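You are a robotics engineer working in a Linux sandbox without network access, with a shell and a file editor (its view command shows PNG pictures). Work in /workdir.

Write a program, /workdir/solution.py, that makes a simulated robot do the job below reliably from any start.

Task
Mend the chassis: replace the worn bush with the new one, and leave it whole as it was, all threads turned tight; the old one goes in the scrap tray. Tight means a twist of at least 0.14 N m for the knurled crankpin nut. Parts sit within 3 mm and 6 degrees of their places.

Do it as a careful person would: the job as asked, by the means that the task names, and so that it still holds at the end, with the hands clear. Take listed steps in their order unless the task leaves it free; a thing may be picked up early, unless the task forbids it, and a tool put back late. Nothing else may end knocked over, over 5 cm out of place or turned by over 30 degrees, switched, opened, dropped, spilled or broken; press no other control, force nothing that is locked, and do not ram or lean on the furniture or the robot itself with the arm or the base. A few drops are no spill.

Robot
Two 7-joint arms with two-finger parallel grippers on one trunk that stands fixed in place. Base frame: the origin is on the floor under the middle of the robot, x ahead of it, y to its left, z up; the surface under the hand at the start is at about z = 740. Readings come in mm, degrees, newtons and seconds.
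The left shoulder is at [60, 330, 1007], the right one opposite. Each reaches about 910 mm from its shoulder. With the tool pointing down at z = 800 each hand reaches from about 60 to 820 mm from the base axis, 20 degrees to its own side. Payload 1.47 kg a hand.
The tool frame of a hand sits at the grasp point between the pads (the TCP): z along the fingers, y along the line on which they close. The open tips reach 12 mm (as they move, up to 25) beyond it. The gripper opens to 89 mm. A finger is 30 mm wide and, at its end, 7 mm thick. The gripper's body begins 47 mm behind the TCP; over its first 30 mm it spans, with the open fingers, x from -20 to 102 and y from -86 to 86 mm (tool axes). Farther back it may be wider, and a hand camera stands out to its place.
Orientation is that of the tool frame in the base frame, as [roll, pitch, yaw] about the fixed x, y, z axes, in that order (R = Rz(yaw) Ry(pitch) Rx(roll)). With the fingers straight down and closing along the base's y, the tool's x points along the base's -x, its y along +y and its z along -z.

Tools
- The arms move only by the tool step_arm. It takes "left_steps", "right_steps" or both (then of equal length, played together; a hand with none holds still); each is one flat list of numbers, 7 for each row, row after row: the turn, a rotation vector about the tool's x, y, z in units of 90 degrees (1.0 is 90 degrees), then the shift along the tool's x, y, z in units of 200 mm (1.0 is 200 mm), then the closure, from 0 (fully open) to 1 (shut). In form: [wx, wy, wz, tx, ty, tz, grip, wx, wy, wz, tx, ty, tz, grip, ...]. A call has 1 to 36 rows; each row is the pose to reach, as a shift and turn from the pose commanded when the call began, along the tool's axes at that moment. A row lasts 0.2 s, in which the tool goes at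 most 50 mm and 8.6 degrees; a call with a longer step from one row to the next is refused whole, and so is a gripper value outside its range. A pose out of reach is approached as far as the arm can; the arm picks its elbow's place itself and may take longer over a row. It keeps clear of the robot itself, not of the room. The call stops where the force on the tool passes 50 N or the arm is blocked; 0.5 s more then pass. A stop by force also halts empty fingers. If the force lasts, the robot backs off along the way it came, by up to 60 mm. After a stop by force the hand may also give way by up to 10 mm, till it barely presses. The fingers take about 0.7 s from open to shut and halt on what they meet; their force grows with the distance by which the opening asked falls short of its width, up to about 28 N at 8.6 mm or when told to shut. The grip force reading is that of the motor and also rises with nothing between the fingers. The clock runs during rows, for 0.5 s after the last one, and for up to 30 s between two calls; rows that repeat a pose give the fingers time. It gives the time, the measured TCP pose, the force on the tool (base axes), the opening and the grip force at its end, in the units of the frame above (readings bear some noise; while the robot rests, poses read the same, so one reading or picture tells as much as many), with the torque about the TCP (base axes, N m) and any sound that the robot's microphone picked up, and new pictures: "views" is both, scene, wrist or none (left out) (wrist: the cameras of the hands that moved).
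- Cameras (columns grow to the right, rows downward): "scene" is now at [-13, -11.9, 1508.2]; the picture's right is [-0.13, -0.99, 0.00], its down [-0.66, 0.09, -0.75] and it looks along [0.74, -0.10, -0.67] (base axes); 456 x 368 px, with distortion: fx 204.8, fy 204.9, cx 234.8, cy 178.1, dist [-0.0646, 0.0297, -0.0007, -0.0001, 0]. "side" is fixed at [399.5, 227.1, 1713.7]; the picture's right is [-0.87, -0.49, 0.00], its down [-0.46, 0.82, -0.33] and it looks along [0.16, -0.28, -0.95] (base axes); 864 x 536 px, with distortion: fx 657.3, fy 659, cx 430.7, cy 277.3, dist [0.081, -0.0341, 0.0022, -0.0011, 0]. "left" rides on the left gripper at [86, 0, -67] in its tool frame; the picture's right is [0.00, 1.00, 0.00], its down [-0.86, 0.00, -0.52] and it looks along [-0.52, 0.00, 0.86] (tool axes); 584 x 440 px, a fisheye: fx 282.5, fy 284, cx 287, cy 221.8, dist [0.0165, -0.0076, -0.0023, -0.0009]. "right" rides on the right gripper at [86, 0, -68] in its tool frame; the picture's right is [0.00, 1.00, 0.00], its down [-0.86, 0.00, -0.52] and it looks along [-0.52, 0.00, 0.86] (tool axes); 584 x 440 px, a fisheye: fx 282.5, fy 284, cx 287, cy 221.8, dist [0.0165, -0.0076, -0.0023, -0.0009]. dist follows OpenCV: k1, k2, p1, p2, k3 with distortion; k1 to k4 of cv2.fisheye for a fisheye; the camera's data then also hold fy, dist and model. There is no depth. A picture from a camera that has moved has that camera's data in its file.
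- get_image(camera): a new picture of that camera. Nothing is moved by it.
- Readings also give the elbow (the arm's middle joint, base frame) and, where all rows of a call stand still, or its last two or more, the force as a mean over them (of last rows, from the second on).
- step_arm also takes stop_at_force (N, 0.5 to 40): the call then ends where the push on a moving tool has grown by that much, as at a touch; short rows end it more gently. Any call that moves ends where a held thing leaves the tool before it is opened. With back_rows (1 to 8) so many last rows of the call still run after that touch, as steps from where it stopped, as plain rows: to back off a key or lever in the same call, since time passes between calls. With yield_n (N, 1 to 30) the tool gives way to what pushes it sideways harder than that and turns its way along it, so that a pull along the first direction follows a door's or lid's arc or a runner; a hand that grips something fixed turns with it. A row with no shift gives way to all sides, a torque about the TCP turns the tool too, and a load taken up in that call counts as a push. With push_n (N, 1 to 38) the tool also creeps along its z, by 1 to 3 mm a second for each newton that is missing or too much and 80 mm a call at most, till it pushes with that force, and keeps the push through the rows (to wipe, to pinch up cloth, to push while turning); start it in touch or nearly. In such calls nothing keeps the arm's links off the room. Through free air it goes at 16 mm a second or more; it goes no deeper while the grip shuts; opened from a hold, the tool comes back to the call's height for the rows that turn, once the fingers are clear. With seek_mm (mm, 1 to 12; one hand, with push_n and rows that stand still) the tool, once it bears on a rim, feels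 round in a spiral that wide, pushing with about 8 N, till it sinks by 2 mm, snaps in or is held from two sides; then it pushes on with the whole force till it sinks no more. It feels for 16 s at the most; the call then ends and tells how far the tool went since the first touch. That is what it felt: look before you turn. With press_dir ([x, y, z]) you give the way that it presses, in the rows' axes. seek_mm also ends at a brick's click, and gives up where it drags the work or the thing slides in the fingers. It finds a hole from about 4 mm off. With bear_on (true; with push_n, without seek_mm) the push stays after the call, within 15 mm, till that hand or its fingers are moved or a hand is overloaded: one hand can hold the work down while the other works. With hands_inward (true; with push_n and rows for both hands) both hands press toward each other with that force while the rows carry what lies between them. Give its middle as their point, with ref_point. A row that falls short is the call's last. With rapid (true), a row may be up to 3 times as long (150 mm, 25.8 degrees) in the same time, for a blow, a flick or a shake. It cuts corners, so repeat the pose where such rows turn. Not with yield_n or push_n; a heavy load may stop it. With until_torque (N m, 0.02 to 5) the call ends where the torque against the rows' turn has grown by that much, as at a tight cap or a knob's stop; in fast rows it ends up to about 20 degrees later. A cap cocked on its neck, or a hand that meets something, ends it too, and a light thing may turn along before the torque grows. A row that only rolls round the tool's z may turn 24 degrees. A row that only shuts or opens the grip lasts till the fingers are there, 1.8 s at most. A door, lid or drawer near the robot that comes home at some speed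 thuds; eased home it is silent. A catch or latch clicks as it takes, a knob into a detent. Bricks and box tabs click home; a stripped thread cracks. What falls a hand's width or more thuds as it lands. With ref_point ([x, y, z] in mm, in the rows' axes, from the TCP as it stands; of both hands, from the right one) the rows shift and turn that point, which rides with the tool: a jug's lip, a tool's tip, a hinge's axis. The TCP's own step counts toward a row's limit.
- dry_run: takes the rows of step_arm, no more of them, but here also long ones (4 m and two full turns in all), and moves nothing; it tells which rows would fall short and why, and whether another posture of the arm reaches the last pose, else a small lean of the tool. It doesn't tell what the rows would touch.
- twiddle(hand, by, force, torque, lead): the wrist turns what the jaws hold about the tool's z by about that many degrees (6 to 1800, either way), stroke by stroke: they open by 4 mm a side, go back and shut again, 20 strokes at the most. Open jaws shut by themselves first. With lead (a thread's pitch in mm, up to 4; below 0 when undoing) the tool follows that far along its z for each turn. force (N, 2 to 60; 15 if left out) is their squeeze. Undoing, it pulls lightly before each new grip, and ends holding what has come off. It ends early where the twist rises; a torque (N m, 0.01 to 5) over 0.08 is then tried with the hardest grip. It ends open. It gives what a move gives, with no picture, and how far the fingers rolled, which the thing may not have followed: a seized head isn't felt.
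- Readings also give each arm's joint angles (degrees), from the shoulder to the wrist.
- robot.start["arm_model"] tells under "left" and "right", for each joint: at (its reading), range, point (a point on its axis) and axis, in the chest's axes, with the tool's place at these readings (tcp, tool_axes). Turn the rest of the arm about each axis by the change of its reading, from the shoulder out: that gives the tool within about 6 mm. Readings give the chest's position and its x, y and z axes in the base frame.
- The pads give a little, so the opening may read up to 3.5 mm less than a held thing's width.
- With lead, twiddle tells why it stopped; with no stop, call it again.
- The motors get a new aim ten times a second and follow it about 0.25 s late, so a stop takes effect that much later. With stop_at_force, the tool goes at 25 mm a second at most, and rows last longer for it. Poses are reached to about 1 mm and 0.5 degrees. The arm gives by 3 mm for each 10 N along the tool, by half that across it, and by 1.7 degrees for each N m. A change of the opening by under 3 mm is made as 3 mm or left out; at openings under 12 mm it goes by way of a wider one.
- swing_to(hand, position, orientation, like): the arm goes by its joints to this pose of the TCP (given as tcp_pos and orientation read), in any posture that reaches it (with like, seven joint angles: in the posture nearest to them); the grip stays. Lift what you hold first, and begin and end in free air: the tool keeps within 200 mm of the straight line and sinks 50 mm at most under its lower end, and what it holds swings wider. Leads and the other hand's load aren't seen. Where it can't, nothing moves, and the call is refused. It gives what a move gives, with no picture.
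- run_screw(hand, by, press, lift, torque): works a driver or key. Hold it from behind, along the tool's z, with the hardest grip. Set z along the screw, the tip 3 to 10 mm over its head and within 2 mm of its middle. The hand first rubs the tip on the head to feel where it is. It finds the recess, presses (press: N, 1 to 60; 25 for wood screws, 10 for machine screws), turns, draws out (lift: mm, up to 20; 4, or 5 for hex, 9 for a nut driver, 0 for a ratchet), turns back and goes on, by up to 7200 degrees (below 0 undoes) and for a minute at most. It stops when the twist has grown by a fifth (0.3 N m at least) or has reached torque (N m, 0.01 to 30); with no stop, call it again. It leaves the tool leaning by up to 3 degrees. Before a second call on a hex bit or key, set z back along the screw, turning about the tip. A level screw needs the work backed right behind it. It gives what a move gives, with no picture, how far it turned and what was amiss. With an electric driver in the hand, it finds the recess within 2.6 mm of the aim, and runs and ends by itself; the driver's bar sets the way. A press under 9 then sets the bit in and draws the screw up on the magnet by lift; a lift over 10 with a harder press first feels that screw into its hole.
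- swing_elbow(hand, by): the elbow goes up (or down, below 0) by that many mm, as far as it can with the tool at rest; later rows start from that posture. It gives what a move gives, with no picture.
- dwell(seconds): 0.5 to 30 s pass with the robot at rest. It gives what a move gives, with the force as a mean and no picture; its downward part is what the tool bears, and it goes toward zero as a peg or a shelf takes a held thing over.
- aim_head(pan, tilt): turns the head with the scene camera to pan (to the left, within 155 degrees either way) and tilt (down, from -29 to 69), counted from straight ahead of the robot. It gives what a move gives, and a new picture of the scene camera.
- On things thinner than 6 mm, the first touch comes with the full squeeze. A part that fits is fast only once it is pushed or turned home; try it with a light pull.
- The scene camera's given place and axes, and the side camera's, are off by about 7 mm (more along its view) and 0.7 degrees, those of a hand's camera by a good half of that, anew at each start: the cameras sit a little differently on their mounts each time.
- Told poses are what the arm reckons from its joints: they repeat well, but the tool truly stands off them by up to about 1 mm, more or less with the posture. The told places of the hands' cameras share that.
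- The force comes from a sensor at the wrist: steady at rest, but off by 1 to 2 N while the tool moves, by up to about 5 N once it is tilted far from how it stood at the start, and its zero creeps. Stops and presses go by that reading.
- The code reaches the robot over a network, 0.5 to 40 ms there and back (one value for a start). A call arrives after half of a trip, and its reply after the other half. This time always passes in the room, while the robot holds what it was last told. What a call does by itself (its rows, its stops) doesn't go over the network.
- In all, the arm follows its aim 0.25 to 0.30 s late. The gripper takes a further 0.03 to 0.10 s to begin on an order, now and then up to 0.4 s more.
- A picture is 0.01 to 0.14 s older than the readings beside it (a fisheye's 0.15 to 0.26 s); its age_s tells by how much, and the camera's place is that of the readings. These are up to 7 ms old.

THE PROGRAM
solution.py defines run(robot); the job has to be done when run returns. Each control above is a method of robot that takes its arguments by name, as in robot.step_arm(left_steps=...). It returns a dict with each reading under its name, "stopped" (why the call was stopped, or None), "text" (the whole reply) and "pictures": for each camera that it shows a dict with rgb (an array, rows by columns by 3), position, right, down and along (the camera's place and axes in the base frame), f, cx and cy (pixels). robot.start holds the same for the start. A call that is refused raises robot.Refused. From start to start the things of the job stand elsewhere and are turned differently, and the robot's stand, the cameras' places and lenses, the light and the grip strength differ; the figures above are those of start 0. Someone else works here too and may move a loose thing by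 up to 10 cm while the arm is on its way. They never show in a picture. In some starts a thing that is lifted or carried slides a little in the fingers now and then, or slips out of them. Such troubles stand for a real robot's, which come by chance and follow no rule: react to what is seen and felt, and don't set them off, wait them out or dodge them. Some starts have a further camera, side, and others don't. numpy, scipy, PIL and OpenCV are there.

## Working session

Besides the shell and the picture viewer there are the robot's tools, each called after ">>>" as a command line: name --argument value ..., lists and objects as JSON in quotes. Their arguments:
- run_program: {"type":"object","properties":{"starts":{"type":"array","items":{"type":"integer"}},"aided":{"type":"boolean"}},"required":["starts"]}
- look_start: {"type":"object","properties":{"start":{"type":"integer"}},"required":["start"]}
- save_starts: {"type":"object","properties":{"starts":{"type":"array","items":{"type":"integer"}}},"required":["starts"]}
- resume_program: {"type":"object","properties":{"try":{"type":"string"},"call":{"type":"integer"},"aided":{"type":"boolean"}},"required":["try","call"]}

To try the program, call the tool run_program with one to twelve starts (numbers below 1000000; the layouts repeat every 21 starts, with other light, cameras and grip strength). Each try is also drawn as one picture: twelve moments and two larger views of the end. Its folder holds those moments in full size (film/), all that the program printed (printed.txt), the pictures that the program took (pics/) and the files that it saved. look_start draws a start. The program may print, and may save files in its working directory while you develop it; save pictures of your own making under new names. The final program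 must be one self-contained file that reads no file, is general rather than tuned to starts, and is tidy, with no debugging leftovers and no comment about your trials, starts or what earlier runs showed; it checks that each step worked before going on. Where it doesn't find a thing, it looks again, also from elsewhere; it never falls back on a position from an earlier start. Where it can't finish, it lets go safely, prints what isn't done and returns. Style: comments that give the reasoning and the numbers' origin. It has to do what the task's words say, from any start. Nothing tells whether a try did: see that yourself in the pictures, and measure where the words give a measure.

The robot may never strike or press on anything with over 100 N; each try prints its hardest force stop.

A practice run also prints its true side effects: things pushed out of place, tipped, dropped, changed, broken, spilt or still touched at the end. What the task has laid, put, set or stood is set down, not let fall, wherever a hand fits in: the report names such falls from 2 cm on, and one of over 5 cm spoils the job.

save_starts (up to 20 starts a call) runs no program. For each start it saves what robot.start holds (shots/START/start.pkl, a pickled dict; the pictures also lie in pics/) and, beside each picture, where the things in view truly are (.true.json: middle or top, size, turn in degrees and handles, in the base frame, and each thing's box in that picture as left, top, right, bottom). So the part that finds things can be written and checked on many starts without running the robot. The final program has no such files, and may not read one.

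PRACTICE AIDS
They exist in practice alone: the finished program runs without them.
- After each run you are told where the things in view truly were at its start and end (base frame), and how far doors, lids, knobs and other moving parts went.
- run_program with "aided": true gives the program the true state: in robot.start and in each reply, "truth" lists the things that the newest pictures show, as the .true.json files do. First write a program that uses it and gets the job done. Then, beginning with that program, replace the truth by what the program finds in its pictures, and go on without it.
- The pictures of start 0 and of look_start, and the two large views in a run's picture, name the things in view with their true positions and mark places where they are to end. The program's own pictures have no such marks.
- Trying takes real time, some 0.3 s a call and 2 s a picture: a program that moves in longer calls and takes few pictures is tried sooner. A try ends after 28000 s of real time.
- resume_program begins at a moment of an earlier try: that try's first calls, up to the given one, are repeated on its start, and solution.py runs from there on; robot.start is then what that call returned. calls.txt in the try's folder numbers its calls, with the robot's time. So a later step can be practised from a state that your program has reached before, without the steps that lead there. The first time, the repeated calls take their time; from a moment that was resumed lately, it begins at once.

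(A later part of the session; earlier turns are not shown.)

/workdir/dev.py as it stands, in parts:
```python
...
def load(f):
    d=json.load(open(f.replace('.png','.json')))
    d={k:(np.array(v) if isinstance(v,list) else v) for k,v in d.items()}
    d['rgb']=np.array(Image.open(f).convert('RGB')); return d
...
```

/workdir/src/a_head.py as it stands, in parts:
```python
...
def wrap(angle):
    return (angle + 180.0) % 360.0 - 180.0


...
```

```bash
cd /workdir && ls && cat src/a_head.py && cat src/b_view.py
```

```text
crop.py
dev.py
e1.py
e2.py
e3.py
e4.py
e5.py
e6.py
e7.py
e8.py
e9.py
lib.py
mk.sh
pics
runs
sheet.py
shots
solution.py
src
start0
summ.py
t1.py
t2.py
vis0.py
"""Mend the chassis: swap the worn crankpin bush for the new one.

The work follows the leaflet, first backwards and then forwards: both nuts off,
rod off, worn bush off and into the scrap tray, new bush on, rod on, both nuts
on and tight.  Lengths are in mm, angles in degrees, all in the base frame.

The fits catch a part that is at most 1.5 mm off, and the hand cameras are
mounted some 4 mm off, so each hand first calibrates its camera on the chassis.
Every loose part is looked for afresh just before it is taken, and is measured
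in the fingers just before it is fitted, since it may have been moved or have
slid.
"""
import itertools
import math

import cv2
import numpy as np
from scipy.optimize import least_squares
from scipy.spatial.transform import Rotation

# The kit's sizes, measured in close views.  Heights count from the table's
# top, which the task gives.
TABLE = 740.0
WHEEL_TOP = TABLE + 53.0        # the wheels' faces
SEAT = TABLE + 61.0             # the crank boss, on which a bush rests
ROD_SEAT = TABLE + 65.0         # a bush's flange, on which the rod rests
SHOULDER = TABLE + 76.5         # the crankpin's end, against which a nut tightens
THREAD_TOP = TABLE + 84.0       # here an undone nut rests; the stud is plain above
STUD_TOP = TABLE + 88.5
WHEELBASE = 200.0               # also the distance between the rod's eyes
THROW = 32.0                    # from a wheel's hub to its crankpin
GREEN_RADIUS = 61.0             # the painted centre of a wheel
WHEEL_RADIUS = 80.0             # over the flange
HUB_RADIUS = 11.0
PITCH = 1.25                    # an M8 thread
TRAY_FLOOR = TABLE + 4.0
TRAY_RIM = TABLE + 28.0

UP = np.array([0.0, 0.0, 1.0])


class Trouble(Exception):
    """A step did not work; the message says what was seen or felt."""


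def wrap(angle):
    return (angle + 180.0) % 360.0 - 180.0


def heading(vector):
    return math.degrees(math.atan2(vector[1], vector[0]))


def unit(angle):
    return np.array([math.cos(math.radians(angle)), math.sin(math.radians(angle))])


def at(xy, z):
    return np.array([xy[0], xy[1], z], float)


def turned(angle):
    return Rotation.from_euler("z", angle, degrees=True).as_matrix()


def length(vectors):
    return np.linalg.norm(vectors, axis=-1)


def distance_to_line(points, a, b):
    """Distance of points from the stretch between a and b."""
    share = np.clip((points - a) @ (b - a) / max(np.dot(b - a, b - a), 1e-9), 0, 1)
    return length(points - a - share[..., None] * (b - a))


# ---------------------------------------------------------------- pictures

class View:
    """A picture with its camera's geometry.

    mount is the camera's offset from its told pose (shift and rotation vector,
    camera axes).  hand is the TCP's position, axes and opening for a hand
    camera, so that what the gripper hides can be left out.
    """

    def __init__(self, picture, mount=np.zeros(6), hand=None):
        self.picture, self.hand = picture, hand
        self.remount(mount)
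        rgb = cv2.GaussianBlur(picture["rgb"].astype(np.float32), (0, 0), 0.7)
        # Colours are taken relative to the bare table, which fills most of the
        # space before the robot; this removes the colour cast and the exposure.
        bare = grid((430.0, 50.0), (180.0, 400.0), 12.0, TABLE).reshape(-1, 3)
        seen = self.sample(rgb, self.project(bare))[self.shows(bare)]
        if len(seen) < 30:
            seen = rgb.reshape(-1, 3)
        self.colour = rgb / np.maximum(np.median(seen, axis=0), 20.0).astype(np.float32)
        self.slopes = {}

    def remount(self, mount):
        told = np.array([self.picture[name] for name in ("right", "down", "along")], float)
        self.eye = np.array(self.picture["position"], float) + mount[:3] @ told
        self.axes = Rotation.from_rotvec(mount[3:], degrees=True).as_matrix().T @ told

    def project(self, points):
        """Pixels (column, row) of points, by OpenCV's two lens models."""
        lens = self.picture
        x, y, z = np.moveaxis((points - self.eye) @ self.axes.T, -1, 0)
        k = lens.get("dist", np.zeros(5))
        if lens.get("model") == "fisheye":
            r = np.hypot(x, y) + 1e-9
            t = np.arctan2(r, z)
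            scale = t * np.polyval([k[3], k[2], k[1], k[0], 1.0], t * t) / r
            u, v = x * scale, y * scale
        else:
            x, y = x / np.maximum(z, 1.0), y / np.maximum(z, 1.0)
            r2 = np.minimum(x * x + y * y, 4.0)
            scale = np.polyval([k[4], k[1], k[0], 1.0], r2)
            u = x * scale + 2 * k[2] * x * y + k[3] * (r2 + 2 * x * x)
            v = y * scale + 2 * k[3] * x * y + k[2] * (r2 + 2 * y * y)
        return np.stack([lens["cx"] + lens["f"] * u,
                         lens["cy"] + lens.get("fy", lens["f"]) * v], -1)

    @staticmethod
    def sample(image, pixels):
        table = np.clip(pixels, -9, 9999).astype(np.float32)
        table = table.reshape(-1, pixels.shape[-2], 2)
        values = cv2.remap(image, table, None, cv2.INTER_LINEAR)
        return values.reshape(pixels.shape[:-1] + image.shape[2:])

    def shows(self, points):
        """Which points lie in the picture, and not behind the camera's own gripper."""
        rows, columns = self.picture["rgb"].shape[:2]
        u, v = np.moveaxis(self.project(points), -1, 0)
        rays = points - self.eye
        # The fisheyes' image circle ends about 60 degrees off their axis.
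        inside = ((u > 2) & (u < columns - 3) & (v > 2) & (v < rows - 3)
                  & (rays @ self.axes[2] > 0.52 * length(rays)))
        if self.hand is None:
            return inside
        # The fingers fill a slab 16 mm to each side of the tool's y-z plane.  A
        # ray gets through beyond the tips, or between the pads below the palm.
        tcp, axes, opening = self.hand
        eye, rays = (self.eye - tcp) @ axes, rays @ axes
        run = np.maximum(-rays[..., 0], 1e-6)
        enters, leaves = (eye[0] - 16.0) / run, np.minimum((eye[0] + 16.0) / run, 1.0)
        depth = eye[2] + enters * rays[..., 2]
        between = (np.abs(eye[1] + leaves * rays[..., 1]) < opening / 2) & (depth > -36.0)
        return inside & ((enters > 1) | (depth > tip_reach(opening) + 1.0) | between)

    def slope(self, channel):
        """Column and row derivatives, side by side, of what shows an edge best."""
        if channel not in self.slopes:
            r, g, b = np.moveaxis(self.colour, -1, 0)
            # Steel and table are often equally bright, so hue counts threefold.
            layers = {"green": [3 * (g - r)], "light": [g],
                      "any": [np.sqrt(g + 0.02) * 1.6, 3 * (b - g) / np.sqrt(g + 0.3)]}[channel]
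            self.slopes[channel] = np.dstack(
                [cv2.Sobel(layer, cv2.CV_32F, dx, 1 - dx, scale=1 / 8)
                 for dx in (1, 0) for layer in layers])
        return self.slopes[channel]


def grid(centre, half, step, z):
    """Points on a level plane, indexed [x, y]."""
    xs, ys = (c + np.arange(-round(h / step), round(h / step) + 1) * step
              for c, h in zip(centre, np.broadcast_to(half, 2)))
    return np.stack(np.broadcast_arrays(xs[:, None], ys[None, :], float(z)), -1)


def tip_reach(opening):
    """How far the fingertips reach beyond the TCP, as felt on the table."""
    return float(np.interp(opening, [26, 34, 44, 60, 88.7], [25.0, 24.5, 23.7, 21.0, 12.0]))


# ---------------------------------------------------------------- outlines
# An outline is an array of rows (point, tangent) in a part's own frame, whose
# origin is the middle of the part's underside.  Tangents run anticlockwise.

def ring(radius, z, towards=0.0, arc=360.0, x=0.0, spacing=2.0):
    count = max(16, int(math.radians(arc) * radius / spacing))
    a = np.radians(towards + arc * ((np.arange(count) + 0.5) / count - 0.5))
    return np.stack([x + radius * np.cos(a), radius * np.sin(a), z + 0 * a,
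                     -np.sin(a), np.cos(a), 0 * a], -1)


def nut_outline(near):
    """near is the direction of the camera: only that side's lower edge shows."""
    return np.vstack([ring(12.7, 11.8, near + 180, 200), ring(12.5, 12.0, near, 140, spacing=4),
                      ring(13.0, 0.5, near, 160), ring(4.2, 12.0, spacing=1.0)])


def bush_outline(near):
    return np.vstack([ring(21.8, 3.8, near + 180, 200), ring(22.0, 0.3, near, 160),
                      ring(9.8, 13.8, near + 180, 180), ring(7.6, 13.8, spacing=1.5)])


def rod_outline(_near):
    x = np.arange(-70.0, 71.0, 7.0)
    sides = [np.stack(np.broadcast_arrays(x, y, 9.8, 1.0, 0.0, 0.0), -1) for y in (-7.9, 7.9)]
    ends = [part for x, outward in ((-100.0, 180.0), (100.0, 0.0))
            for part in (ring(17.9, 9.8, outward, 250, x, 3.0), ring(10.8, 10.0, x=x))]
    return np.vstack(sides + ends)


def edge_scores(view, outline, origins, axes, channel):
    """How well the picture bears out the outline (0 to 1) at each of many poses."""
    points = origins[:, None, :] + outline[:, :3] @ np.swapaxes(axes, 1, 2)
    middle = len(origins) // 2
    keep = view.shows(points[middle])
    if keep.sum() < 12:
        return np.zeros(len(origins))
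    points = points[:, keep]
    pixels = view.project(points)
    along = view.project(points[middle] + 0.1 * outline[keep, 3:] @ axes[middle].T) - pixels[middle]
    tu, tv = (along / (length(along)[:, None] + 1e-9)).T[..., None]
    if channel == "groove":
        # A dark line: brighter a pixel and a half to either side.
        light, aside = view.colour[..., 1].copy(), 1.6 * np.hstack([tv, -tu])
        sides = np.minimum(view.sample(light, pixels + aside), view.sample(light, pixels - aside))
        strength = (sides - view.sample(light, pixels)) / (sides + 0.2) / 2
    else:
        du, dv = np.split(view.sample(view.slope(channel.strip("-")), pixels), 2, axis=-1)
        inward = du * tv - dv * tu
        if channel == "any":
            # Edges that run across the outline belong to something else.
            strength = length(inward) - 0.7 * length(du * tu + dv * tv)
        else:
            strength = inward[..., 0] * (-1 if channel[0] == "-" else 1)
    # Saturating keeps one glint from outweighing a whole faint edge.
    strength = np.maximum(strength, 0)
    return (strength / (strength + 0.12)).mean(axis=1)


def search(score, guess, spans, steps, rounds=3):
    """The best parameters and their score, on a grid that is refined in rounds."""
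    best, spans, steps = (np.array(a, float) for a in (guess, spans, steps))
    for _ in range(rounds):
        ranges = [np.arange(-round(s / d), round(s / d) + 1) * d for s, d in zip(spans, steps)]
        trials = best + np.array(list(itertools.product(*ranges)))
        # Shuffled batches bound the memory; each has the guess in its middle,
        # where edge_scores takes the edges' directions and what is hidden.
        scores = np.concatenate([
            np.delete(score(np.insert(batch, (len(batch) + 1) // 2, best, axis=0)),
                      (len(batch) + 1) // 2)
            for batch in np.array_split(trials, len(trials) // 1500 + 1)])
        best = trials[np.argmax(scores)]
        spans, steps = np.minimum(spans, steps), steps / 3
    return best, float(scores.max())


def fit_level(view, outline, z, guess, spans, steps, channel="any"):
    """Fit (x, y, turn) of an outline that lies level at height z."""
    def score(poses):
        origins = np.column_stack([poses[:, :2], np.full(len(poses), z)])
        return edge_scores(view, outline, origins, turned(poses[:, 2:]), channel)
    return search(score, guess, spans, steps)
```

```bash
cd /workdir && cat dev.py && cat t1.py && cat lib.py && cat summ.py && nproc && free -g
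```

```text
import glob, json, pickle, sys
src=''.join(open(f).read() for f in sorted(glob.glob('/workdir/src/[a-z]_*.py')))
exec(compile(src,'solution','exec'))
from PIL import Image
def load(f):
    d=json.load(open(f.replace('.png','.json')))
    d={k:(np.array(v) if isinstance(v,list) else v) for k,v in d.items()}
    d['rgb']=np.array(Image.open(f).convert('RGB')); return d
def hand_of(p,w,off=(86,0,-67.5)):
    A=np.array([p['right'],p['down'],p['along']]); T=np.array([[0,1,0],[-.857,0,-.516],[-.516,0,.857]])
    R=A.T@T; return (p['position']-R@np.array(off),R,w)
def hv(f,w=60,mount=np.zeros(6)):
    p=load(f); return View(p,mount,hand_of(p,w))
def overlay(v,ptss,half=45,sc=4,centre=None,label=''):
    uv=[v.project(p) for p in ptss]; c=np.round(np.vstack(uv).mean(0) if centre is None else centre).astype(int)
    M=np.array([[sc,0,(half-c[0])*sc],[0,sc,(half-c[1])*sc]],float)
    im=cv2.warpAffine(v.picture['rgb'],M,(2*half*sc,2*half*sc),flags=cv2.INTER_CUBIC)
    for u,p in zip(uv,ptss):
        for q,s in zip(u,v.shows(p)):
            q=M@np.r_[q,1]; cv2.circle(im,(int(round(q[0])),int(round(q[1]))),1,(0,255,255) if s else (255,0,0),-1)
    cv2.putText(im,label,(2,12),0,0.45,(255,255,0)); return im
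def save(ims,n,f='/tmp/a.png'):
    h=max(i.shape[0] for i in ims); w=max(i.shape[1] for i in ims)
    W=np.zeros((h*((len(ims)+n-1)//n),w*n,3),np.uint8)
    for k,i in enumerate(ims): W[(k//n)*h:(k//n)*h+i.shape[0],(k%n)*w:(k%n)*w+i.shape[1]]=i
    Image.fromarray(W).save(f)
from dev import *
import time
P='runs/008_start0/pics/'
for names,pin,other in ((['001_left','003_left','004_left','006_left','007_left'],(659,80),-200),(['059_right','062_right','063_right','064_right','066_right'],(659,-120),200)):
    vs=[hv(P+n+'.png') for n in names]
    g=np.array([65,793,11,801,36.]); np.set_printoptions(suppress=True,linewidth=200); ims=globals().get("ims",[])
    x=np.r_[np.zeros(6),pin]
    for it in range(4):
        obs=[]
        for v in vs:
            v.remount(x[:6])
            for k,(o,c,z,ch) in enumerate(((ring(g[0],0),x[6:8]+[g[4],0],g[1],'green'),(ring(g[0],0),x[6:8]+[g[4],other],g[1],'green'),(ring(g[2],0),x[6:8]+[g[4],0],g[3],'-green'),(ring(g[2],0),x[6:8]+[g[4],other],g[3],'-green'),(ring(3.9,0,spacing=.7),x[6:8],828.5,'groove'))):
                sp=8 if it==0 else 2
                p,s=fit_level(v,o,z,[*c,0],[sp,sp,0],[.7,.7,1],ch)
                obs.append((v,k,v.project(at(p,z)),s))
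        def res(y):
            for v in vs: v.remount(y[:6])
            C=[at(y[6:8]+y[8:10],y[10]),at(y[6:8]+y[8:10]+[y[12],other],y[10]),at(y[6:8]+y[8:10],y[11]),at(y[6:8]+y[8:10]+[y[12],other],y[11]),at(y[6:8],828.5)]
            return np.concatenate([(v.project(C[k])-uv)*(s>0.25) for v,k,uv,s in obs]+[y[:3]/20,y[3:6]/2])
        r=least_squares(res,np.r_[x,g[4],0,g[1],g[3],0],loss='soft_l1',f_scale=0.5); y=r.x; x=y[:8]; g[1]=y[10]; g[3]=y[11]; g[4]=y[8]
        print(np.round(y,2))
    res(y)
    print(np.round([o[3] for o in obs],2).reshape(5,5)); print(np.round(length(r.fun[:-6].reshape(5,5,2)),1))
    for nm,c,z,ch,rs in (('green',x[6:8]+y[8:10],g[1],'green',np.arange(60,70,.25)),('hub',x[6:8]+y[8:10],g[3],'-green',np.arange(9,13,.2)),('groove',x[6:8],828.5,'groove',np.arange(3,5,.1))):
        print(nm,[round(float(rs[np.argmax([edge_scores(v,ring(q,0,spacing=.7),at(c,z)[None],np.eye(3)[None],ch)[0] for q in rs])]),2) for v in vs])
    for v in vs[1:4]:
        ims.append(overlay(v,[ring(g[0],0)[:,:3]+at(x[6:8]+y[8:10],g[1]),ring(11,0)[:,:3]+at(x[6:8]+y[8:10],g[3]),ring(3.9,0)[:,:3]+at(x[6:8],828.5)],half=130,sc=2))
save(ims,3)
import numpy as np, cv2, math
from scipy.spatial.transform import Rotation as Rot
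NUT='knurled crankpin nut'
def down(yaw=0.0):
    return Rot.from_euler('xyz',[180,0,180+yaw],degrees=True).as_matrix()
def clos(w): return float(np.clip(1-w/88.7,0,1))
def truth(r,name):
    return [t for t in r.get('truth',[]) if t['name']==name]
def wrap(a): return (a+180)%360-180
class Arm:
    def __init__(s,robot,h):
        s.r=robot; s.h=h; s.last=robot.start; s.grip=clos(s.width) if robot.start[h+'_gripper_force']<10 else 1.0
        s.side=1 if h=='left' else -1
        s.cp,s.cR=s.pos,s.rot
        guess=s.side*(s.last[h+'_joint angles'][6]+150)
        s.yaw=guess+wrap(s.last[h+'_orientation'][2]-180-guess)
    pos=property(lambda s:np.array(s.last[s.h+'_tcp_pos'],float))
    rot=property(lambda s:Rot.from_euler('xyz',s.last[s.h+'_orientation'],degrees=True).as_matrix())
    width=property(lambda s:s.last[s.h+'_width'])
    j7=property(lambda s:s.last[s.h+'_joint angles'][6])
    force=property(lambda s:np.array(s.last[s.h+'_wrist_force'],float))
    moment=property(lambda s:np.array(s.last[s.h+'_moment'],float))
    def easy(s,p): return math.degrees(math.atan2(p[1]-330*s.side,p[0]-60))+35*s.side
    def show(s,tag=''):
        r,h=s.last,s.h
        print(f"{tag} t={r['time_s']} {h[0]} p={r[h+'_tcp_pos']} e={np.round(s.pos-s.cp,1).tolist()} yaw={s.yaw:.0f} j7={s.j7:.0f} F={r[h+'_wrist_force']} Mz={r[h+'_moment'][2]} w={r[h+'_width']} {(r['stopped'] or '')[:60]}".replace(', ',','))
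        for l in r['text'].split('\n'):
            if not l.startswith(('left_','right_','chest','head pan','time_s','stopped in')) and 'joints allow' not in l: print('    |',l[:300])
    def send(s,poses,tag='',**k):
        """poses: (position, yaw, grip)"""
        flat=[]
        R0=down(s.yaw); fix=Rot.from_matrix(s.cR.T@R0)
        for p,y,g in poses:
            w=(fix*Rot.from_euler('z',s.yaw-y,degrees=True)).as_rotvec(degrees=True)
            flat+=[float(x)/90 for x in w]+[float(x)/200 for x in s.cR.T@(p-s.cp)]+[float(g)]
        s.last=s.r.step_arm(**{s.h+'_steps':flat},**{'views':'none',**k})
        p0,y0=s.cp,s.yaw
        s.cp,s.yaw,s.grip=poses[-1]; s.cp=np.array(s.cp,float)
        if s.last['stopped'] or 'push_n' in k or 'yield_n' in k:
            d=s.cp-p0
            if 'seek_mm' in k or 'yield_n' in k: s.cp=s.pos
            elif 'push_n' in k: s.cp[2]=s.pos[2]
            elif np.linalg.norm(d)>1: s.cp=p0+d*np.dot(s.pos-p0,d)/np.dot(d,d)
            if abs(s.yaw-y0)>0.5:
                m=s.last[s.h+'_orientation'][2]-180; mid=(s.yaw+y0)/2; s.yaw=mid+wrap(m-mid)
        s.cR=down(s.yaw)
        if tag or 'out of reach' in s.last['text']: s.show(tag)
        return s.last
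    def move(s,p=None,yaw=None,grip=None,step=40,astep=8,hold=0,**k):
        p=s.cp if p is None else np.array(p,float); yaw=s.yaw if yaw is None else yaw
        g=s.grip if grip is None else grip
        n=max(1,math.ceil(np.linalg.norm(p-s.cp)/step),math.ceil(abs(yaw-s.yaw)/astep))
        return s.send([(s.cp+(p-s.cp)*i/n,s.yaw+(yaw-s.yaw)*i/n,g) for i in list(range(1,n+1))+[n]*hold],**k)
    def roll(s,yaw,dz=0,**k): return s.move(s.cp+[0,0,dz],yaw,astep=23,**k)
    def still(s,n=1,grip=None,**k): return s.move(grip=grip,hold=n-1,**k)
    def up(s,dz,**k): return s.move(s.cp+[0,0,dz],**k)
    def pic(s): return s.r.get_image(camera=s.h)
    def tr(s,name):
        print('     T',[(t['centre'],t['yaw'],t['tilt']) for t in truth(s.pic(),name)])
    def span(s):
        mid=s.yaw-s.side*s.j7*1.05
        return mid-160,mid+160
def undo(a):
    lo,hi=a.span()
    for i in range(7):
        a.still(1,grip=clos(36)); a.roll(lo); a.still(1,grip=1)
        a.roll(hi,1.25*(hi-lo)/360,tag='undo' if i in (0,6) else '')
def park(a,xy,zt,w,yaw=None):
    yaw=a.easy(xy) if yaw is None else yaw
    a.roll(yaw)
    a.move([xy[0],xy[1],a.cp[2]])
    a.move([xy[0],xy[1],zt+6])
    a.move([xy[0],xy[1],zt-6],step=1,stop_at_force=3,tag='down')
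    a.still(1,grip=clos(w))
    a.up(30,hold=1,views='wrist')
import json,glob,pickle,sys
for s in sorted(int(x.split('/')[1]) for x in glob.glob('shots/*')):
    d=pickle.load(open(f'shots/{s}/start.pkl','rb'))
    seen={}
    for f in glob.glob(f'shots/{s}/pics/*.true.json'):
        for t in json.load(open(f))['things']:
            seen[t['name']]=t
    def g(n):
        t=seen.get(n)
        if not t: return None
        return [int(x) for x in t.get('centre',t.get('top'))]+[int(t['yaw'])]
    print(s,len(d['pictures']),'worn',g('worn bush'),'good',g('crankpin bush'),'new',g('new bush'),'tray',g('tray'),[ (k,seen[k]['size']) for k in seen if 'rod' in k], set(seen)-{'worn bush','crankpin bush','new bush','tray','scrap tray','short coupling rod','knurled crankpin nut'})
2
               total        used        free      shared  buff/cache   available
Mem:               3           0           3           0           0           3
Swap:              0           0           0
```

```bash
cd /workdir && python summ.py; ls runs; ls runs/008_start0; cat runs/008_start0/pics/004_left.json; head -c 1500 runs/008_start0/calls.txt; cat e8.py; cat e9.py
```

```text
0 4 worn [659, 80, 808, -90] good [659, -120, 808, -90] new [732, 236, 747, -63] tray [521, -252, 744, -109] [('short coupling rod', [236.0, 36.0, 10.0])] set()
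1 4 worn [659, 130, 808, -90] good [659, -70, 808, -90] new [550, 226, 747, -43] tray [512, -162, 744, -113] [('short coupling rod', [236.0, 36.0, 10.0])] set()
2 4 worn [609, 230, 808, -90] good [609, 30, 808, -90] new [699, 380, 747, -86] tray [625, -203, 744, -89] [('short coupling rod', [236.0, 36.0, 10.0])] set()
3 4 worn [659, 30, 808, -90] good [659, -170, 808, -90] new [484, 102, 747, 62] tray [561, -23, 744, 87] [('short coupling rod', [236.0, 36.0, 10.0])] set()
4 4 worn [609, 180, 808, -90] good [609, -20, 808, -90] new [506, 106, 747, -176] tray [495, -251, 744, -91] [('short coupling rod', [236.0, 36.0, 10.0])] set()
5 4 worn [609, 30, 808, -90] good [609, -170, 808, -90] new [488, 258, 747, 28] tray [521, -371, 744, -65] [('short coupling rod', [236.0, 36.0, 10.0])] set()
6 4 worn [609, 130, 808, -90] good [609, -70, 808, -90] new [661, 297, 747, -176] tray [697, -333, 744, -121] [('short coupling rod', [236.0, 36.0, 10.0])] set()
7 4 worn [609, 30, 808, -90] good [609, -170, 808, -90] new [605, 230, 747, -33] tray [567, -349, 744, -93] [('short coupling rod', [236.0, 36.0, 10.0])] set()
8 4 worn [609, 180, 808, -90] good [609, -20, 808, -90] new [523, 308, 747, 137] tray [600, -283, 744, -87] [('short coupling rod', [236.0, 36.0, 10.0])] set()
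9 4 worn [659, 180, 808, -90] good [659, -20, 808, -90] new [602, 143, 747, 6] tray [635, -241, 744, -90] [('short coupling rod', [236.0, 36.0, 10.0])] set()
10 4 worn [609, 230, 808, -90] good [609, 30, 808, -90] new [514, 281, 747, -166] tray [627, -176, 744, -74] [('short coupling rod', [236.0, 36.0, 10.0])] set()
11 4 worn [659, 180, 808, -90] good [659, -20, 808, -90] new [560, 259, 747, 90] tray [590, -198, 744, -52] [('short coupling rod', [236.0, 36.0, 10.0])] {'chassis leaflet'}
12 4 worn [609, 80, 808, -90] good [609, -120, 808, -90] new [458, 263, 747, -75] tray [593, -336, 744, -81] [('short coupling rod', [236.0, 36.0, 10.0])] set()
13 4 worn [659, 130, 808, -90] good [659, -70, 808, -90] new [707, 363, 747, 107] tray [647, -264, 744, -74] [('short coupling rod', [236.0, 36.0, 10.0])] {'ashpan', 'fire bar'}
14 4 worn [659, 180, 808, -90] good [659, -20, 808, -90] new [637, 325, 747, 144] tray [687, -282, 744, -74] [('short coupling rod', [236.0, 36.0, 10.0])] set()
15 4 worn [659, 180, 808, -90] good [659, -20, 808, -90] new [605, 309, 747, 113] tray [709, -261, 744, -53] [('short coupling rod', [236.0, 36.0, 10.0])] set()
16 4 worn [609, 130, 808, -90] good [609, -70, 808, -90] new [430, 271, 747, -168] tray [514, -303, 744, -117] [('short coupling rod', [236.0, 36.0, 10.0])] set()
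17 4 worn [659, 230, 808, -90] good [659, 30, 808, -90] new [664, 380, 747, -138] tray [530, -180, 744, -91] [('short coupling rod', [236.0, 36.0, 10.0])] set()
18 4 worn [659, 230, 808, -90] good [659, 30, 808, -90] new [539, 335, 747, 25] tray [714, -222, 744, -52] [('short coupling rod', [236.0, 36.0, 10.0])] {'fire bar'}
19 4 worn [609, 180, 808, -90] good [609, -20, 808, -90] new [510, 388, 747, 178] tray [499, -103, 744, -91] [('short coupling rod', [236.0, 36.0, 10.0])] set()
002_start0
003_start0
004_start0
005_start0
006_start0
007_start0
008_start0
009_start0
010_start0
calls.txt
film
film.png
pics
printed.txt
solution.py
{"position": [676.7, -3.9, 945.0], "right": [-0.9766, -0.2151, 0.005], "down": [-0.1819, 0.8382, 0.5141], "along": [-0.1148, 0.5011, -0.8577], "f": 282.5, "cx": 287.0, "cy": 221.8, "fy": 284.0, "dist": [0.0165, -0.0076, -0.0023, -0.0009], "model": "fisheye", "age_s": 0.193}1 2.2 s step_arm
2 3.4 s step_arm
3 4.6 s step_arm
4 6.4 s step_arm
5 8.2 s step_arm
6 10.0 s step_arm
7 11.8 s step_arm
8 12.5 s step_arm
9 15.5 s step_arm
10 16.7 s step_arm
11 20.0 s step_arm
12 21.0 s step_arm
13 24.4 s step_arm
14 25.4 s step_arm
15 28.7 s step_arm
16 29.7 s step_arm
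17 33.1 s step_arm
18 34.4 s step_arm
19 37.8 s step_arm
20 38.8 s step_arm
21 42.2 s step_arm
22 43.1 s step_arm
23 46.5 s step_arm
24 47.5 s step_arm
25 50.9 s step_arm
26 51.8 s step_arm
27 55.2 s step_arm
28 56.2 s step_arm
29 59.5 s step_arm
30 60.5 s step_arm
31 63.9 s step_arm
32 64.8 s step_arm
33 68.2 s step_arm
34 69.4 s step_arm
35 72.8 s step_arm
36 75.3 s step_arm
37 76.3 s step_arm
38 79.7 s step_arm
39 81.8 s step_arm
40 83.0 s step_arm
41 84.9 s step_arm
42 86.3 s step_arm
43 87.2 s step_arm
44 88.4 s step_arm
45 89.8 s step_arm
46 92.2 s step_arm
47 93.3 s step_arm
48 94.5 s step_arm
49 96.3 s step_arm
50 98.1 s step_arm
51 99.9 s step_arm
52 101.7 s step_arm
53 103.0 s step_arm
54 104.2 s step_arm
55 105.4 s step_arm
56 108.7 s step_arm
57 109.7 s step_arm
58 113.1 s step_arm
59 114.3 s step_arm
60 117.6 s step_arm
61 118.6 s step_arm
62 122.0 s step_arm
63 122.9 s step_arm
64 126.3 s step_arm
65 127.3 s step_arm
66 130.7 s step_arm
67 131.6 s step_arm
68 135.0 s step_arm
69 136.0 s step_arm
70 139.3 s step_arm
71 140.3 s step_arm
72 143.7 s step_arm
73 144.6 s step_arm
74 148.0 s step_arm
75 149.0 s step_arm
76 152.4 s step_arm
77 153.3 s step_arm
78 156.7 s step_arm
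79 15def trial(a,xy,z0,z1,offs,tag,**k):
    for o in offs:
        a.move([xy[0]+o[0],xy[1]+o[1],z0],hold=2,step=10)
        a.move([xy[0]+o[0],xy[1]+o[1],z1],step=1.5,stop_at_force=8,tag=f'{tag}{o}')
        a.move([a.cp[0],a.cp[1],z0],step=3)
def run(robot):
    a=Arm(robot,'left'); b=Arm(robot,'right')
    P=np.array([659,80,829.]); Q=np.array([659,-120,829.])
    trial(a,P,850,827,[(1.5,0),(0,1.5),(0,2.5),(-2,0)],'bush')
    a.move([659,80,850],hold=1)
    a.move([659,80,827],step=1.5,stop_at_force=8,tag='bush home')
    a.still(1,grip=clos(36)); a.up(50,hold=1,views='wrist'); a.tr('new bush')
    a.move([450,300,950])
    b.move([500,20,900],-90,grip=clos(40))
    b.move([499.3,19.8,800],hold=1)
    b.move([499.3,19.8,766.5],step=10,hold=1)
    b.still(2,grip=1,tag='rod')
    b.up(100,step=20)
    b.move([659,-20,866],hold=2,views='wrist'); b.tr('short coupling rod')
    trial(b,(659,-20),848,826,[(1,0),(0,1),(0,2),(-2,0)],'rod')
    b.move([659,-20,848],hold=1,views='wrist')
    b.move([659,-20,826],step=1.5,stop_at_force=8,tag='rod home')
    b.still(1,grip=clos(36)); b.up(50,hold=1,views='wrist'); b.tr('short coupling rod')
    b.move([450,-250,950])
    a.move([479,250,850],a.easy([479,250]),grip=clos(40))
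    a.move([479,250,766.5],step=20,hold=1)
    a.still(2,grip=1,tag='nut')
    a.up(100,step=20)
    a.move([659,80,866],a.easy(P),hold=2,views='wrist'); a.tr(NUT)
    trial(a,P,860,845,[(1,0),(0,1),(0,2),(-2,0)],'nut')
    a.move([659,80,860],hold=1,views='wrist'); a.tr(NUT)
def run(robot):
    a=Arm(robot,'left'); b=Arm(robot,'right')
    P=np.array([659,80,829.]); Q=np.array([659,-120,829.])
    a.move([659,79,860],hold=1)
    a.move([659,79,845],step=1.5,stop_at_force=6,tag='on')
    a.still(1,grip=clos(36)); a.move([659,80,850],hold=1); a.tr(NUT)
    lo,hi=a.span()
    for i in range(10):
        a.still(1,grip=clos(36)); a.roll(hi); a.still(1,grip=1)
        r=a.roll(lo,-1.25*(hi-lo)/360,tag='in',until_torque=0.1)
        if i in (0,1): a.tr(NUT)
        if r['stopped']: break
    a.tr(NUT)
    for i in range(10):
        a.roll(a.yaw-3,hold=2,tag='tight')
        if abs(a.moment[2])>0.27: break
    a.tr(NUT)
    a.still(1,grip=clos(36)); a.up(50); a.move([450,300,950])
    b.move([400,-130,850],b.easy([400,-130]),grip=clos(40))
    b.move([400,-130,766.5],step=20,hold=1)
    b.still(2,grip=1,tag='nut')
    b.up(100,step=20)
    b.move([659,-120,866],b.easy(Q),hold=2,views='wrist'); b.tr(NUT)
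    b.move([661.5,-118,859],hold=1)
    b.still(8,push_n=8,seek_mm=4,tag='seek'); b.tr(NUT)
    b.still(1,grip=clos(36)); b.move([659,-120,850],hold=1); b.tr(NUT)
    lo,hi=b.span()
    for i in range(10):
        b.still(1,grip=clos(36)); b.roll(hi); b.still(1,grip=1)
        if i<2: r=b.roll(lo,0,tag='inpush',until_torque=0.1,push_n=3)
        else: r=b.roll(lo,-1.25*(hi-lo)/360,tag='in',until_torque=0.1)
        if i in (0,1): b.tr(NUT)
        if r['stopped']: break
    b.last=robot.twiddle(hand='right',by=60,torque=0.2,lead=1.25); b.show('twiddle'); b.tr(NUT)
```

View /workdir/start0/pics/000_side.png

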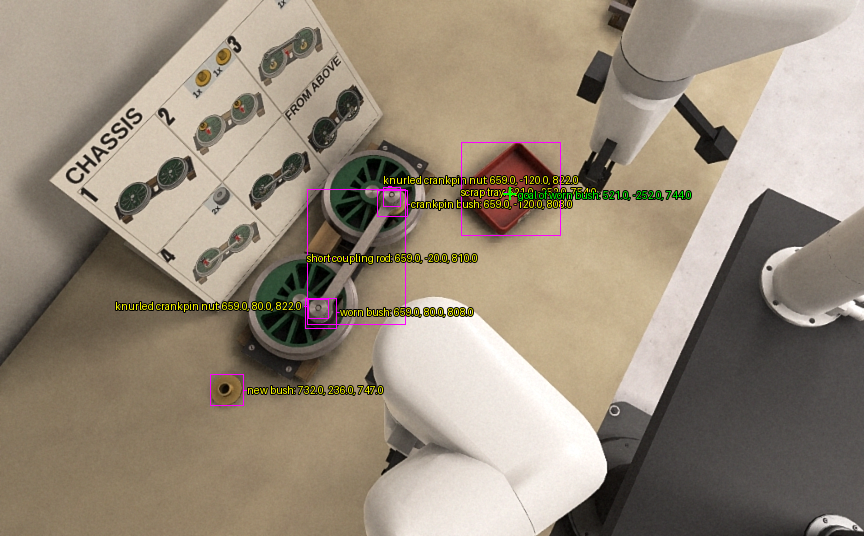

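View /workdir/start0/pics/000_left.png

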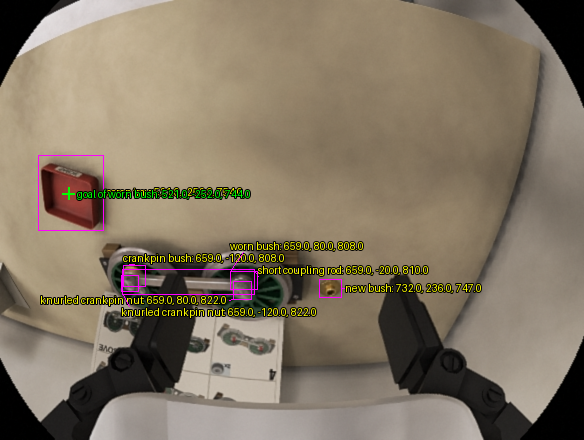

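```bash
cd /workdir && cat > t3.py <<'E'
from dev import *
np.set_printoptions(suppress=True,linewidth=220,precision=1)
for s in range(20):
    d=pickle.load(open(f'shots/{s}/start.pkl','rb'))
    o=[]
    for h in ('left','right'):
        R=Rotation.from_euler('xyz',d[h+'_orientation'],degrees=True).as_matrix(); p=d['pictures'][h]
        off=R.T@(np.array(p['position'])-d[h+'_tcp_pos'])
        o.append(f"{np.round(d[h+'_tcp_pos']).astype(int)} y{wrap(d[h+'_orientation'][2]-180):.0f} j7 {d[h+'_joint angles'][6]:.0f} off {off} al {np.round(R.T@p['along']*100)} f{p['f']:.0f} w{d[h+'_width']:.0f}")
    print(s,*o,d['pictures']['left']['rgb'].shape[:2])
print({k:v for k,v in d.items() if k not in('pictures','arm_model','text')})
print(d['pictures']['left'].keys())
E
python t3.py; python sheet.py /tmp/a.png 5 $(for s in $(seq 0 19); do echo shots/$s/pics/000_left.png; done); cat sheet.py
```

```text
0 [ 437  151 1060] y0 j7 -152 off [ 86.8  -0.  -66.3] al [-52.  -0.  86.] f282 w89 [ 410 -215 1039] y0 j7 -138 off [ 87.7  -0.6 -67.4] al [-52.  -0.  86.] f282 w89 (440, 584)
1 [ 416  202 1016] y0 j7 -155 off [ 86.4   1.1 -67.7] al [-52.  -0.  86.] f282 w89 [ 424 -186 1048] y0 j7 -139 off [ 87.1   1.1 -67.6] al [-52.  -0.  86.] f282 w89 (440, 584)
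2 [ 417  334 1018] y0 j7 155 off [ 86.4   0.8 -67.6] al [-52.   0.  86.] f282 w89 [ 450 -106 1052] y0 j7 -150 off [ 87.2   1.1 -67.5] al [-52.   0.  86.] f282 w89 (440, 584)
3 [ 451  218 1015] y0 j7 -156 off [ 87.7   0.2 -67.3] al [-52.  -0.  86.] f282 w89 [ 421 -192 1065] y-0 j7 -139 off [ 88.1  -0.4 -67.3] al [-52.   0.  86.] f282 w89 (440, 584)
4 [ 345  186 1124] y0 j7 -134 off [ 87.3   0.7 -67.3] al [-52.  -0.  86.] f282 w89 [ 376 -108 1086] y0 j7 -140 off [ 87.8   0.6 -67.2] al [-52.  -0.  86.] f282 w89 (440, 584)
5 [ 434  161 1067] y0 j7 -153 off [ 87.1  -0.7 -67.5] al [-52.   0.  86.] f282 w89 [ 350 -174 1114] y0 j7 -138 off [ 86.7  -1.1 -67.4] al [-52.   0.  86.] f282 w89 (440, 584)
6 [ 438  251 1059] y0 j7 -150 off [ 86.9  -0.2 -67.6] al [-52.  -0.  86.] f282 w89 [ 423 -187 1050] y0 j7 -139 off [ 86.7  -0.9 -67.5] al [-52.   0.  86.] f282 w89 (440, 584)
7 [ 371  125 1071] y0 j7 -138 off [ 87.2   0.4 -67.7] al [-52.  -0.  86.] f282 w89 [ 346 -183 1106] y0 j7 -138 off [ 88.1  -0.1 -67.2] al [-52.  -0.  86.] f282 w89 (440, 584)
8 [ 419  287 1049] y0 j7 -149 off [ 87.   -0.4 -67.8] al [-52.  -0.  86.] f282 w89 [ 474 -134 1028] y0 j7 -155 off [ 86.8  -1.1 -67.5] al [-52.   0.  86.] f282 w89 (440, 584)
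9 [ 386  254 1064] y0 j7 -134 off [ 85.6  -0.4 -67.8] al [-52.  -0.  86.] f282 w89 [ 447 -120 1023] y0 j7 -150 off [ 85.5   0.1 -67.4] al [-52.  -0.  86.] f282 w89 (440, 584)
10 [ 389  250 1124] y0 j7 -140 off [ 87.1   0.4 -67.5] al [-52.  -0.  86.] f282 w89 [ 453  -96 1030] y0 j7 -150 off [ 87.6  -0.1 -67.7] al [-52.  -0.  86.] f282 w89 (440, 584)
11 [ 559  301 1020] y0 j7 -144 off [ 86.6  -1.1 -67.4] al [-52.   0.  86.] f282 w89 [ 367 -137 1089] y0 j7 -139 off [ 85.7  -1.1 -67.3] al [-52.   0.  86.] f282 w89 (440, 584)
12 [ 423  189 1074] y0 j7 -154 off [ 87.9  -0.5 -67.7] al [-52.   0.  86.] f282 w89 [ 415 -206 1090] y0 j7 -140 off [ 87.7  -0.9 -67.5] al [-52.   0.  86.] f282 w89 (440, 584)
13 [ 336  200 1122] y-0 j7 -136 off [ 86.9   0.8 -67.5] al [-52.   0.  86.] f282 w89 [ 463 -653 1094] y0 j7 139 off [ 87.    1.3 -67.5] al [-52.  -0.  86.] f282 w89 (440, 584)
14 [ 339  196 1118] y0 j7 -139 off [ 85.5   0.3 -67.5] al [-52.   0.  86.] f282 w89 [ 431 -168 1036] y0 j7 -140 off [ 85.5   0.7 -67. ] al [-52.   0.  86.] f282 w89 (440, 584)
15 [ 398  236 1059] y0 j7 -135 off [ 86.4   0.7 -67.6] al [-52.  -0.  86.] f282 w89 [ 384  -82 1122] y0 j7 -142 off [ 86.8   0.8 -67.8] al [-52.  -0.  86.] f282 w89 (440, 584)
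16 [ 335  203 1124] y0 j7 -137 off [ 85.9   0.6 -67.5] al [-52.  -0.  86.] f282 w89 [ 442 -139 1022] y0 j7 -142 off [ 86.4   0.9 -67.4] al [-52.  -0.  86.] f282 w89 (440, 584)
17 [ 290  658 1124] y0 j7 126 off [ 87.2  -0.7 -67.6] al [-52.  -0.  86.] f282 w89 [ 509  -82 1056] y0 j7 -149 off [ 87.1  -1.4 -67.5] al [-52.  -0.  86.] f282 w89 (440, 584)
18 [ 388  253 1064] y0 j7 -134 off [ 86.9  -0.9 -67.6] al [-52.  -0.  86.] f282 w89 [ 443 -131 1043] y0 j7 -148 off [ 86.3  -1.4 -67.5] al [-52.  -0.  86.] f282 w89 (440, 584)
19 [ 413  283 1032] y-0 j7 -148 off [ 85.4   0.2 -67.6] al [-52.  -0.  86.] f282 w89 [ 388  -53 1060] y0 j7 -140 off [ 84.9   0.3 -66.8] al [-52.  -0.  86.] f282 w89 (440, 584)
{'stopped': None, 'time_s': 0.0, 'left_tcp_pos': [412.7, 282.9, 1032.0], 'left_orientation': [-180.0, 0.0, 179.9], 'left_wrist_force': [0.0, 0.0, 0.0], 'left_moment': [0.0, 0.0, 0.0], 'left_width': 88.8, 'left_gripper_force': 0.1, 'left_joint angles': [67.1, -37.7, -45.4, 128.1, -26.2, 81.4, -147.6], 'left_elbow': [36.2, 483.1, 1260.9], 'right_tcp_pos': [388.2, -52.9, 1060.4], 'right_orientation': [179.9, 0.0, -180.0], 'right_wrist_force': [0.0, 0.0, 0.0], 'right_moment': [0.0, 0.0, 0.0], 'right_width': 88.8, 'right_gripper_force': 0.1, 'right_joint angles': [35.9, -9.8, 3.8, 112.1, 0.7, 77.6, -140.5], 'right_elbow': [60.1, -326.0, 1305.0], 'chest position': [-0.0, 0.1, 1007.2], 'chest axes': [[1.0, 0.0004, 0.0], [-0.0004, 1.0, 0.0], [0.0, 0.0, 1.0]], 'head pan, tilt': [11.7, 51.7]}
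dict_keys(['position', 'right', 'down', 'along', 'f', 'cx', 'cy', 'fy', 'dist', 'model', 'age_s', 'rgb'])
import sys
from PIL import Image, ImageDraw
out=sys.argv[1]; n=int(sys.argv[2]); fs=sys.argv[3:]
ims=[Image.open(f).convert('RGB') for f in fs]
w=max(i.width for i in ims); h=max(i.height for i in ims)
W=Image.new('RGB',(w*n,h*((len(ims)+n-1)//n)))
for k,i in enumerate(ims):
    ImageDraw.Draw(i).text((3,3),fs[k].split('/')[-1],fill=(255,255,0))
    W.paste(i,((k%n)*w,(k//n)*h))
W.save(out)
```

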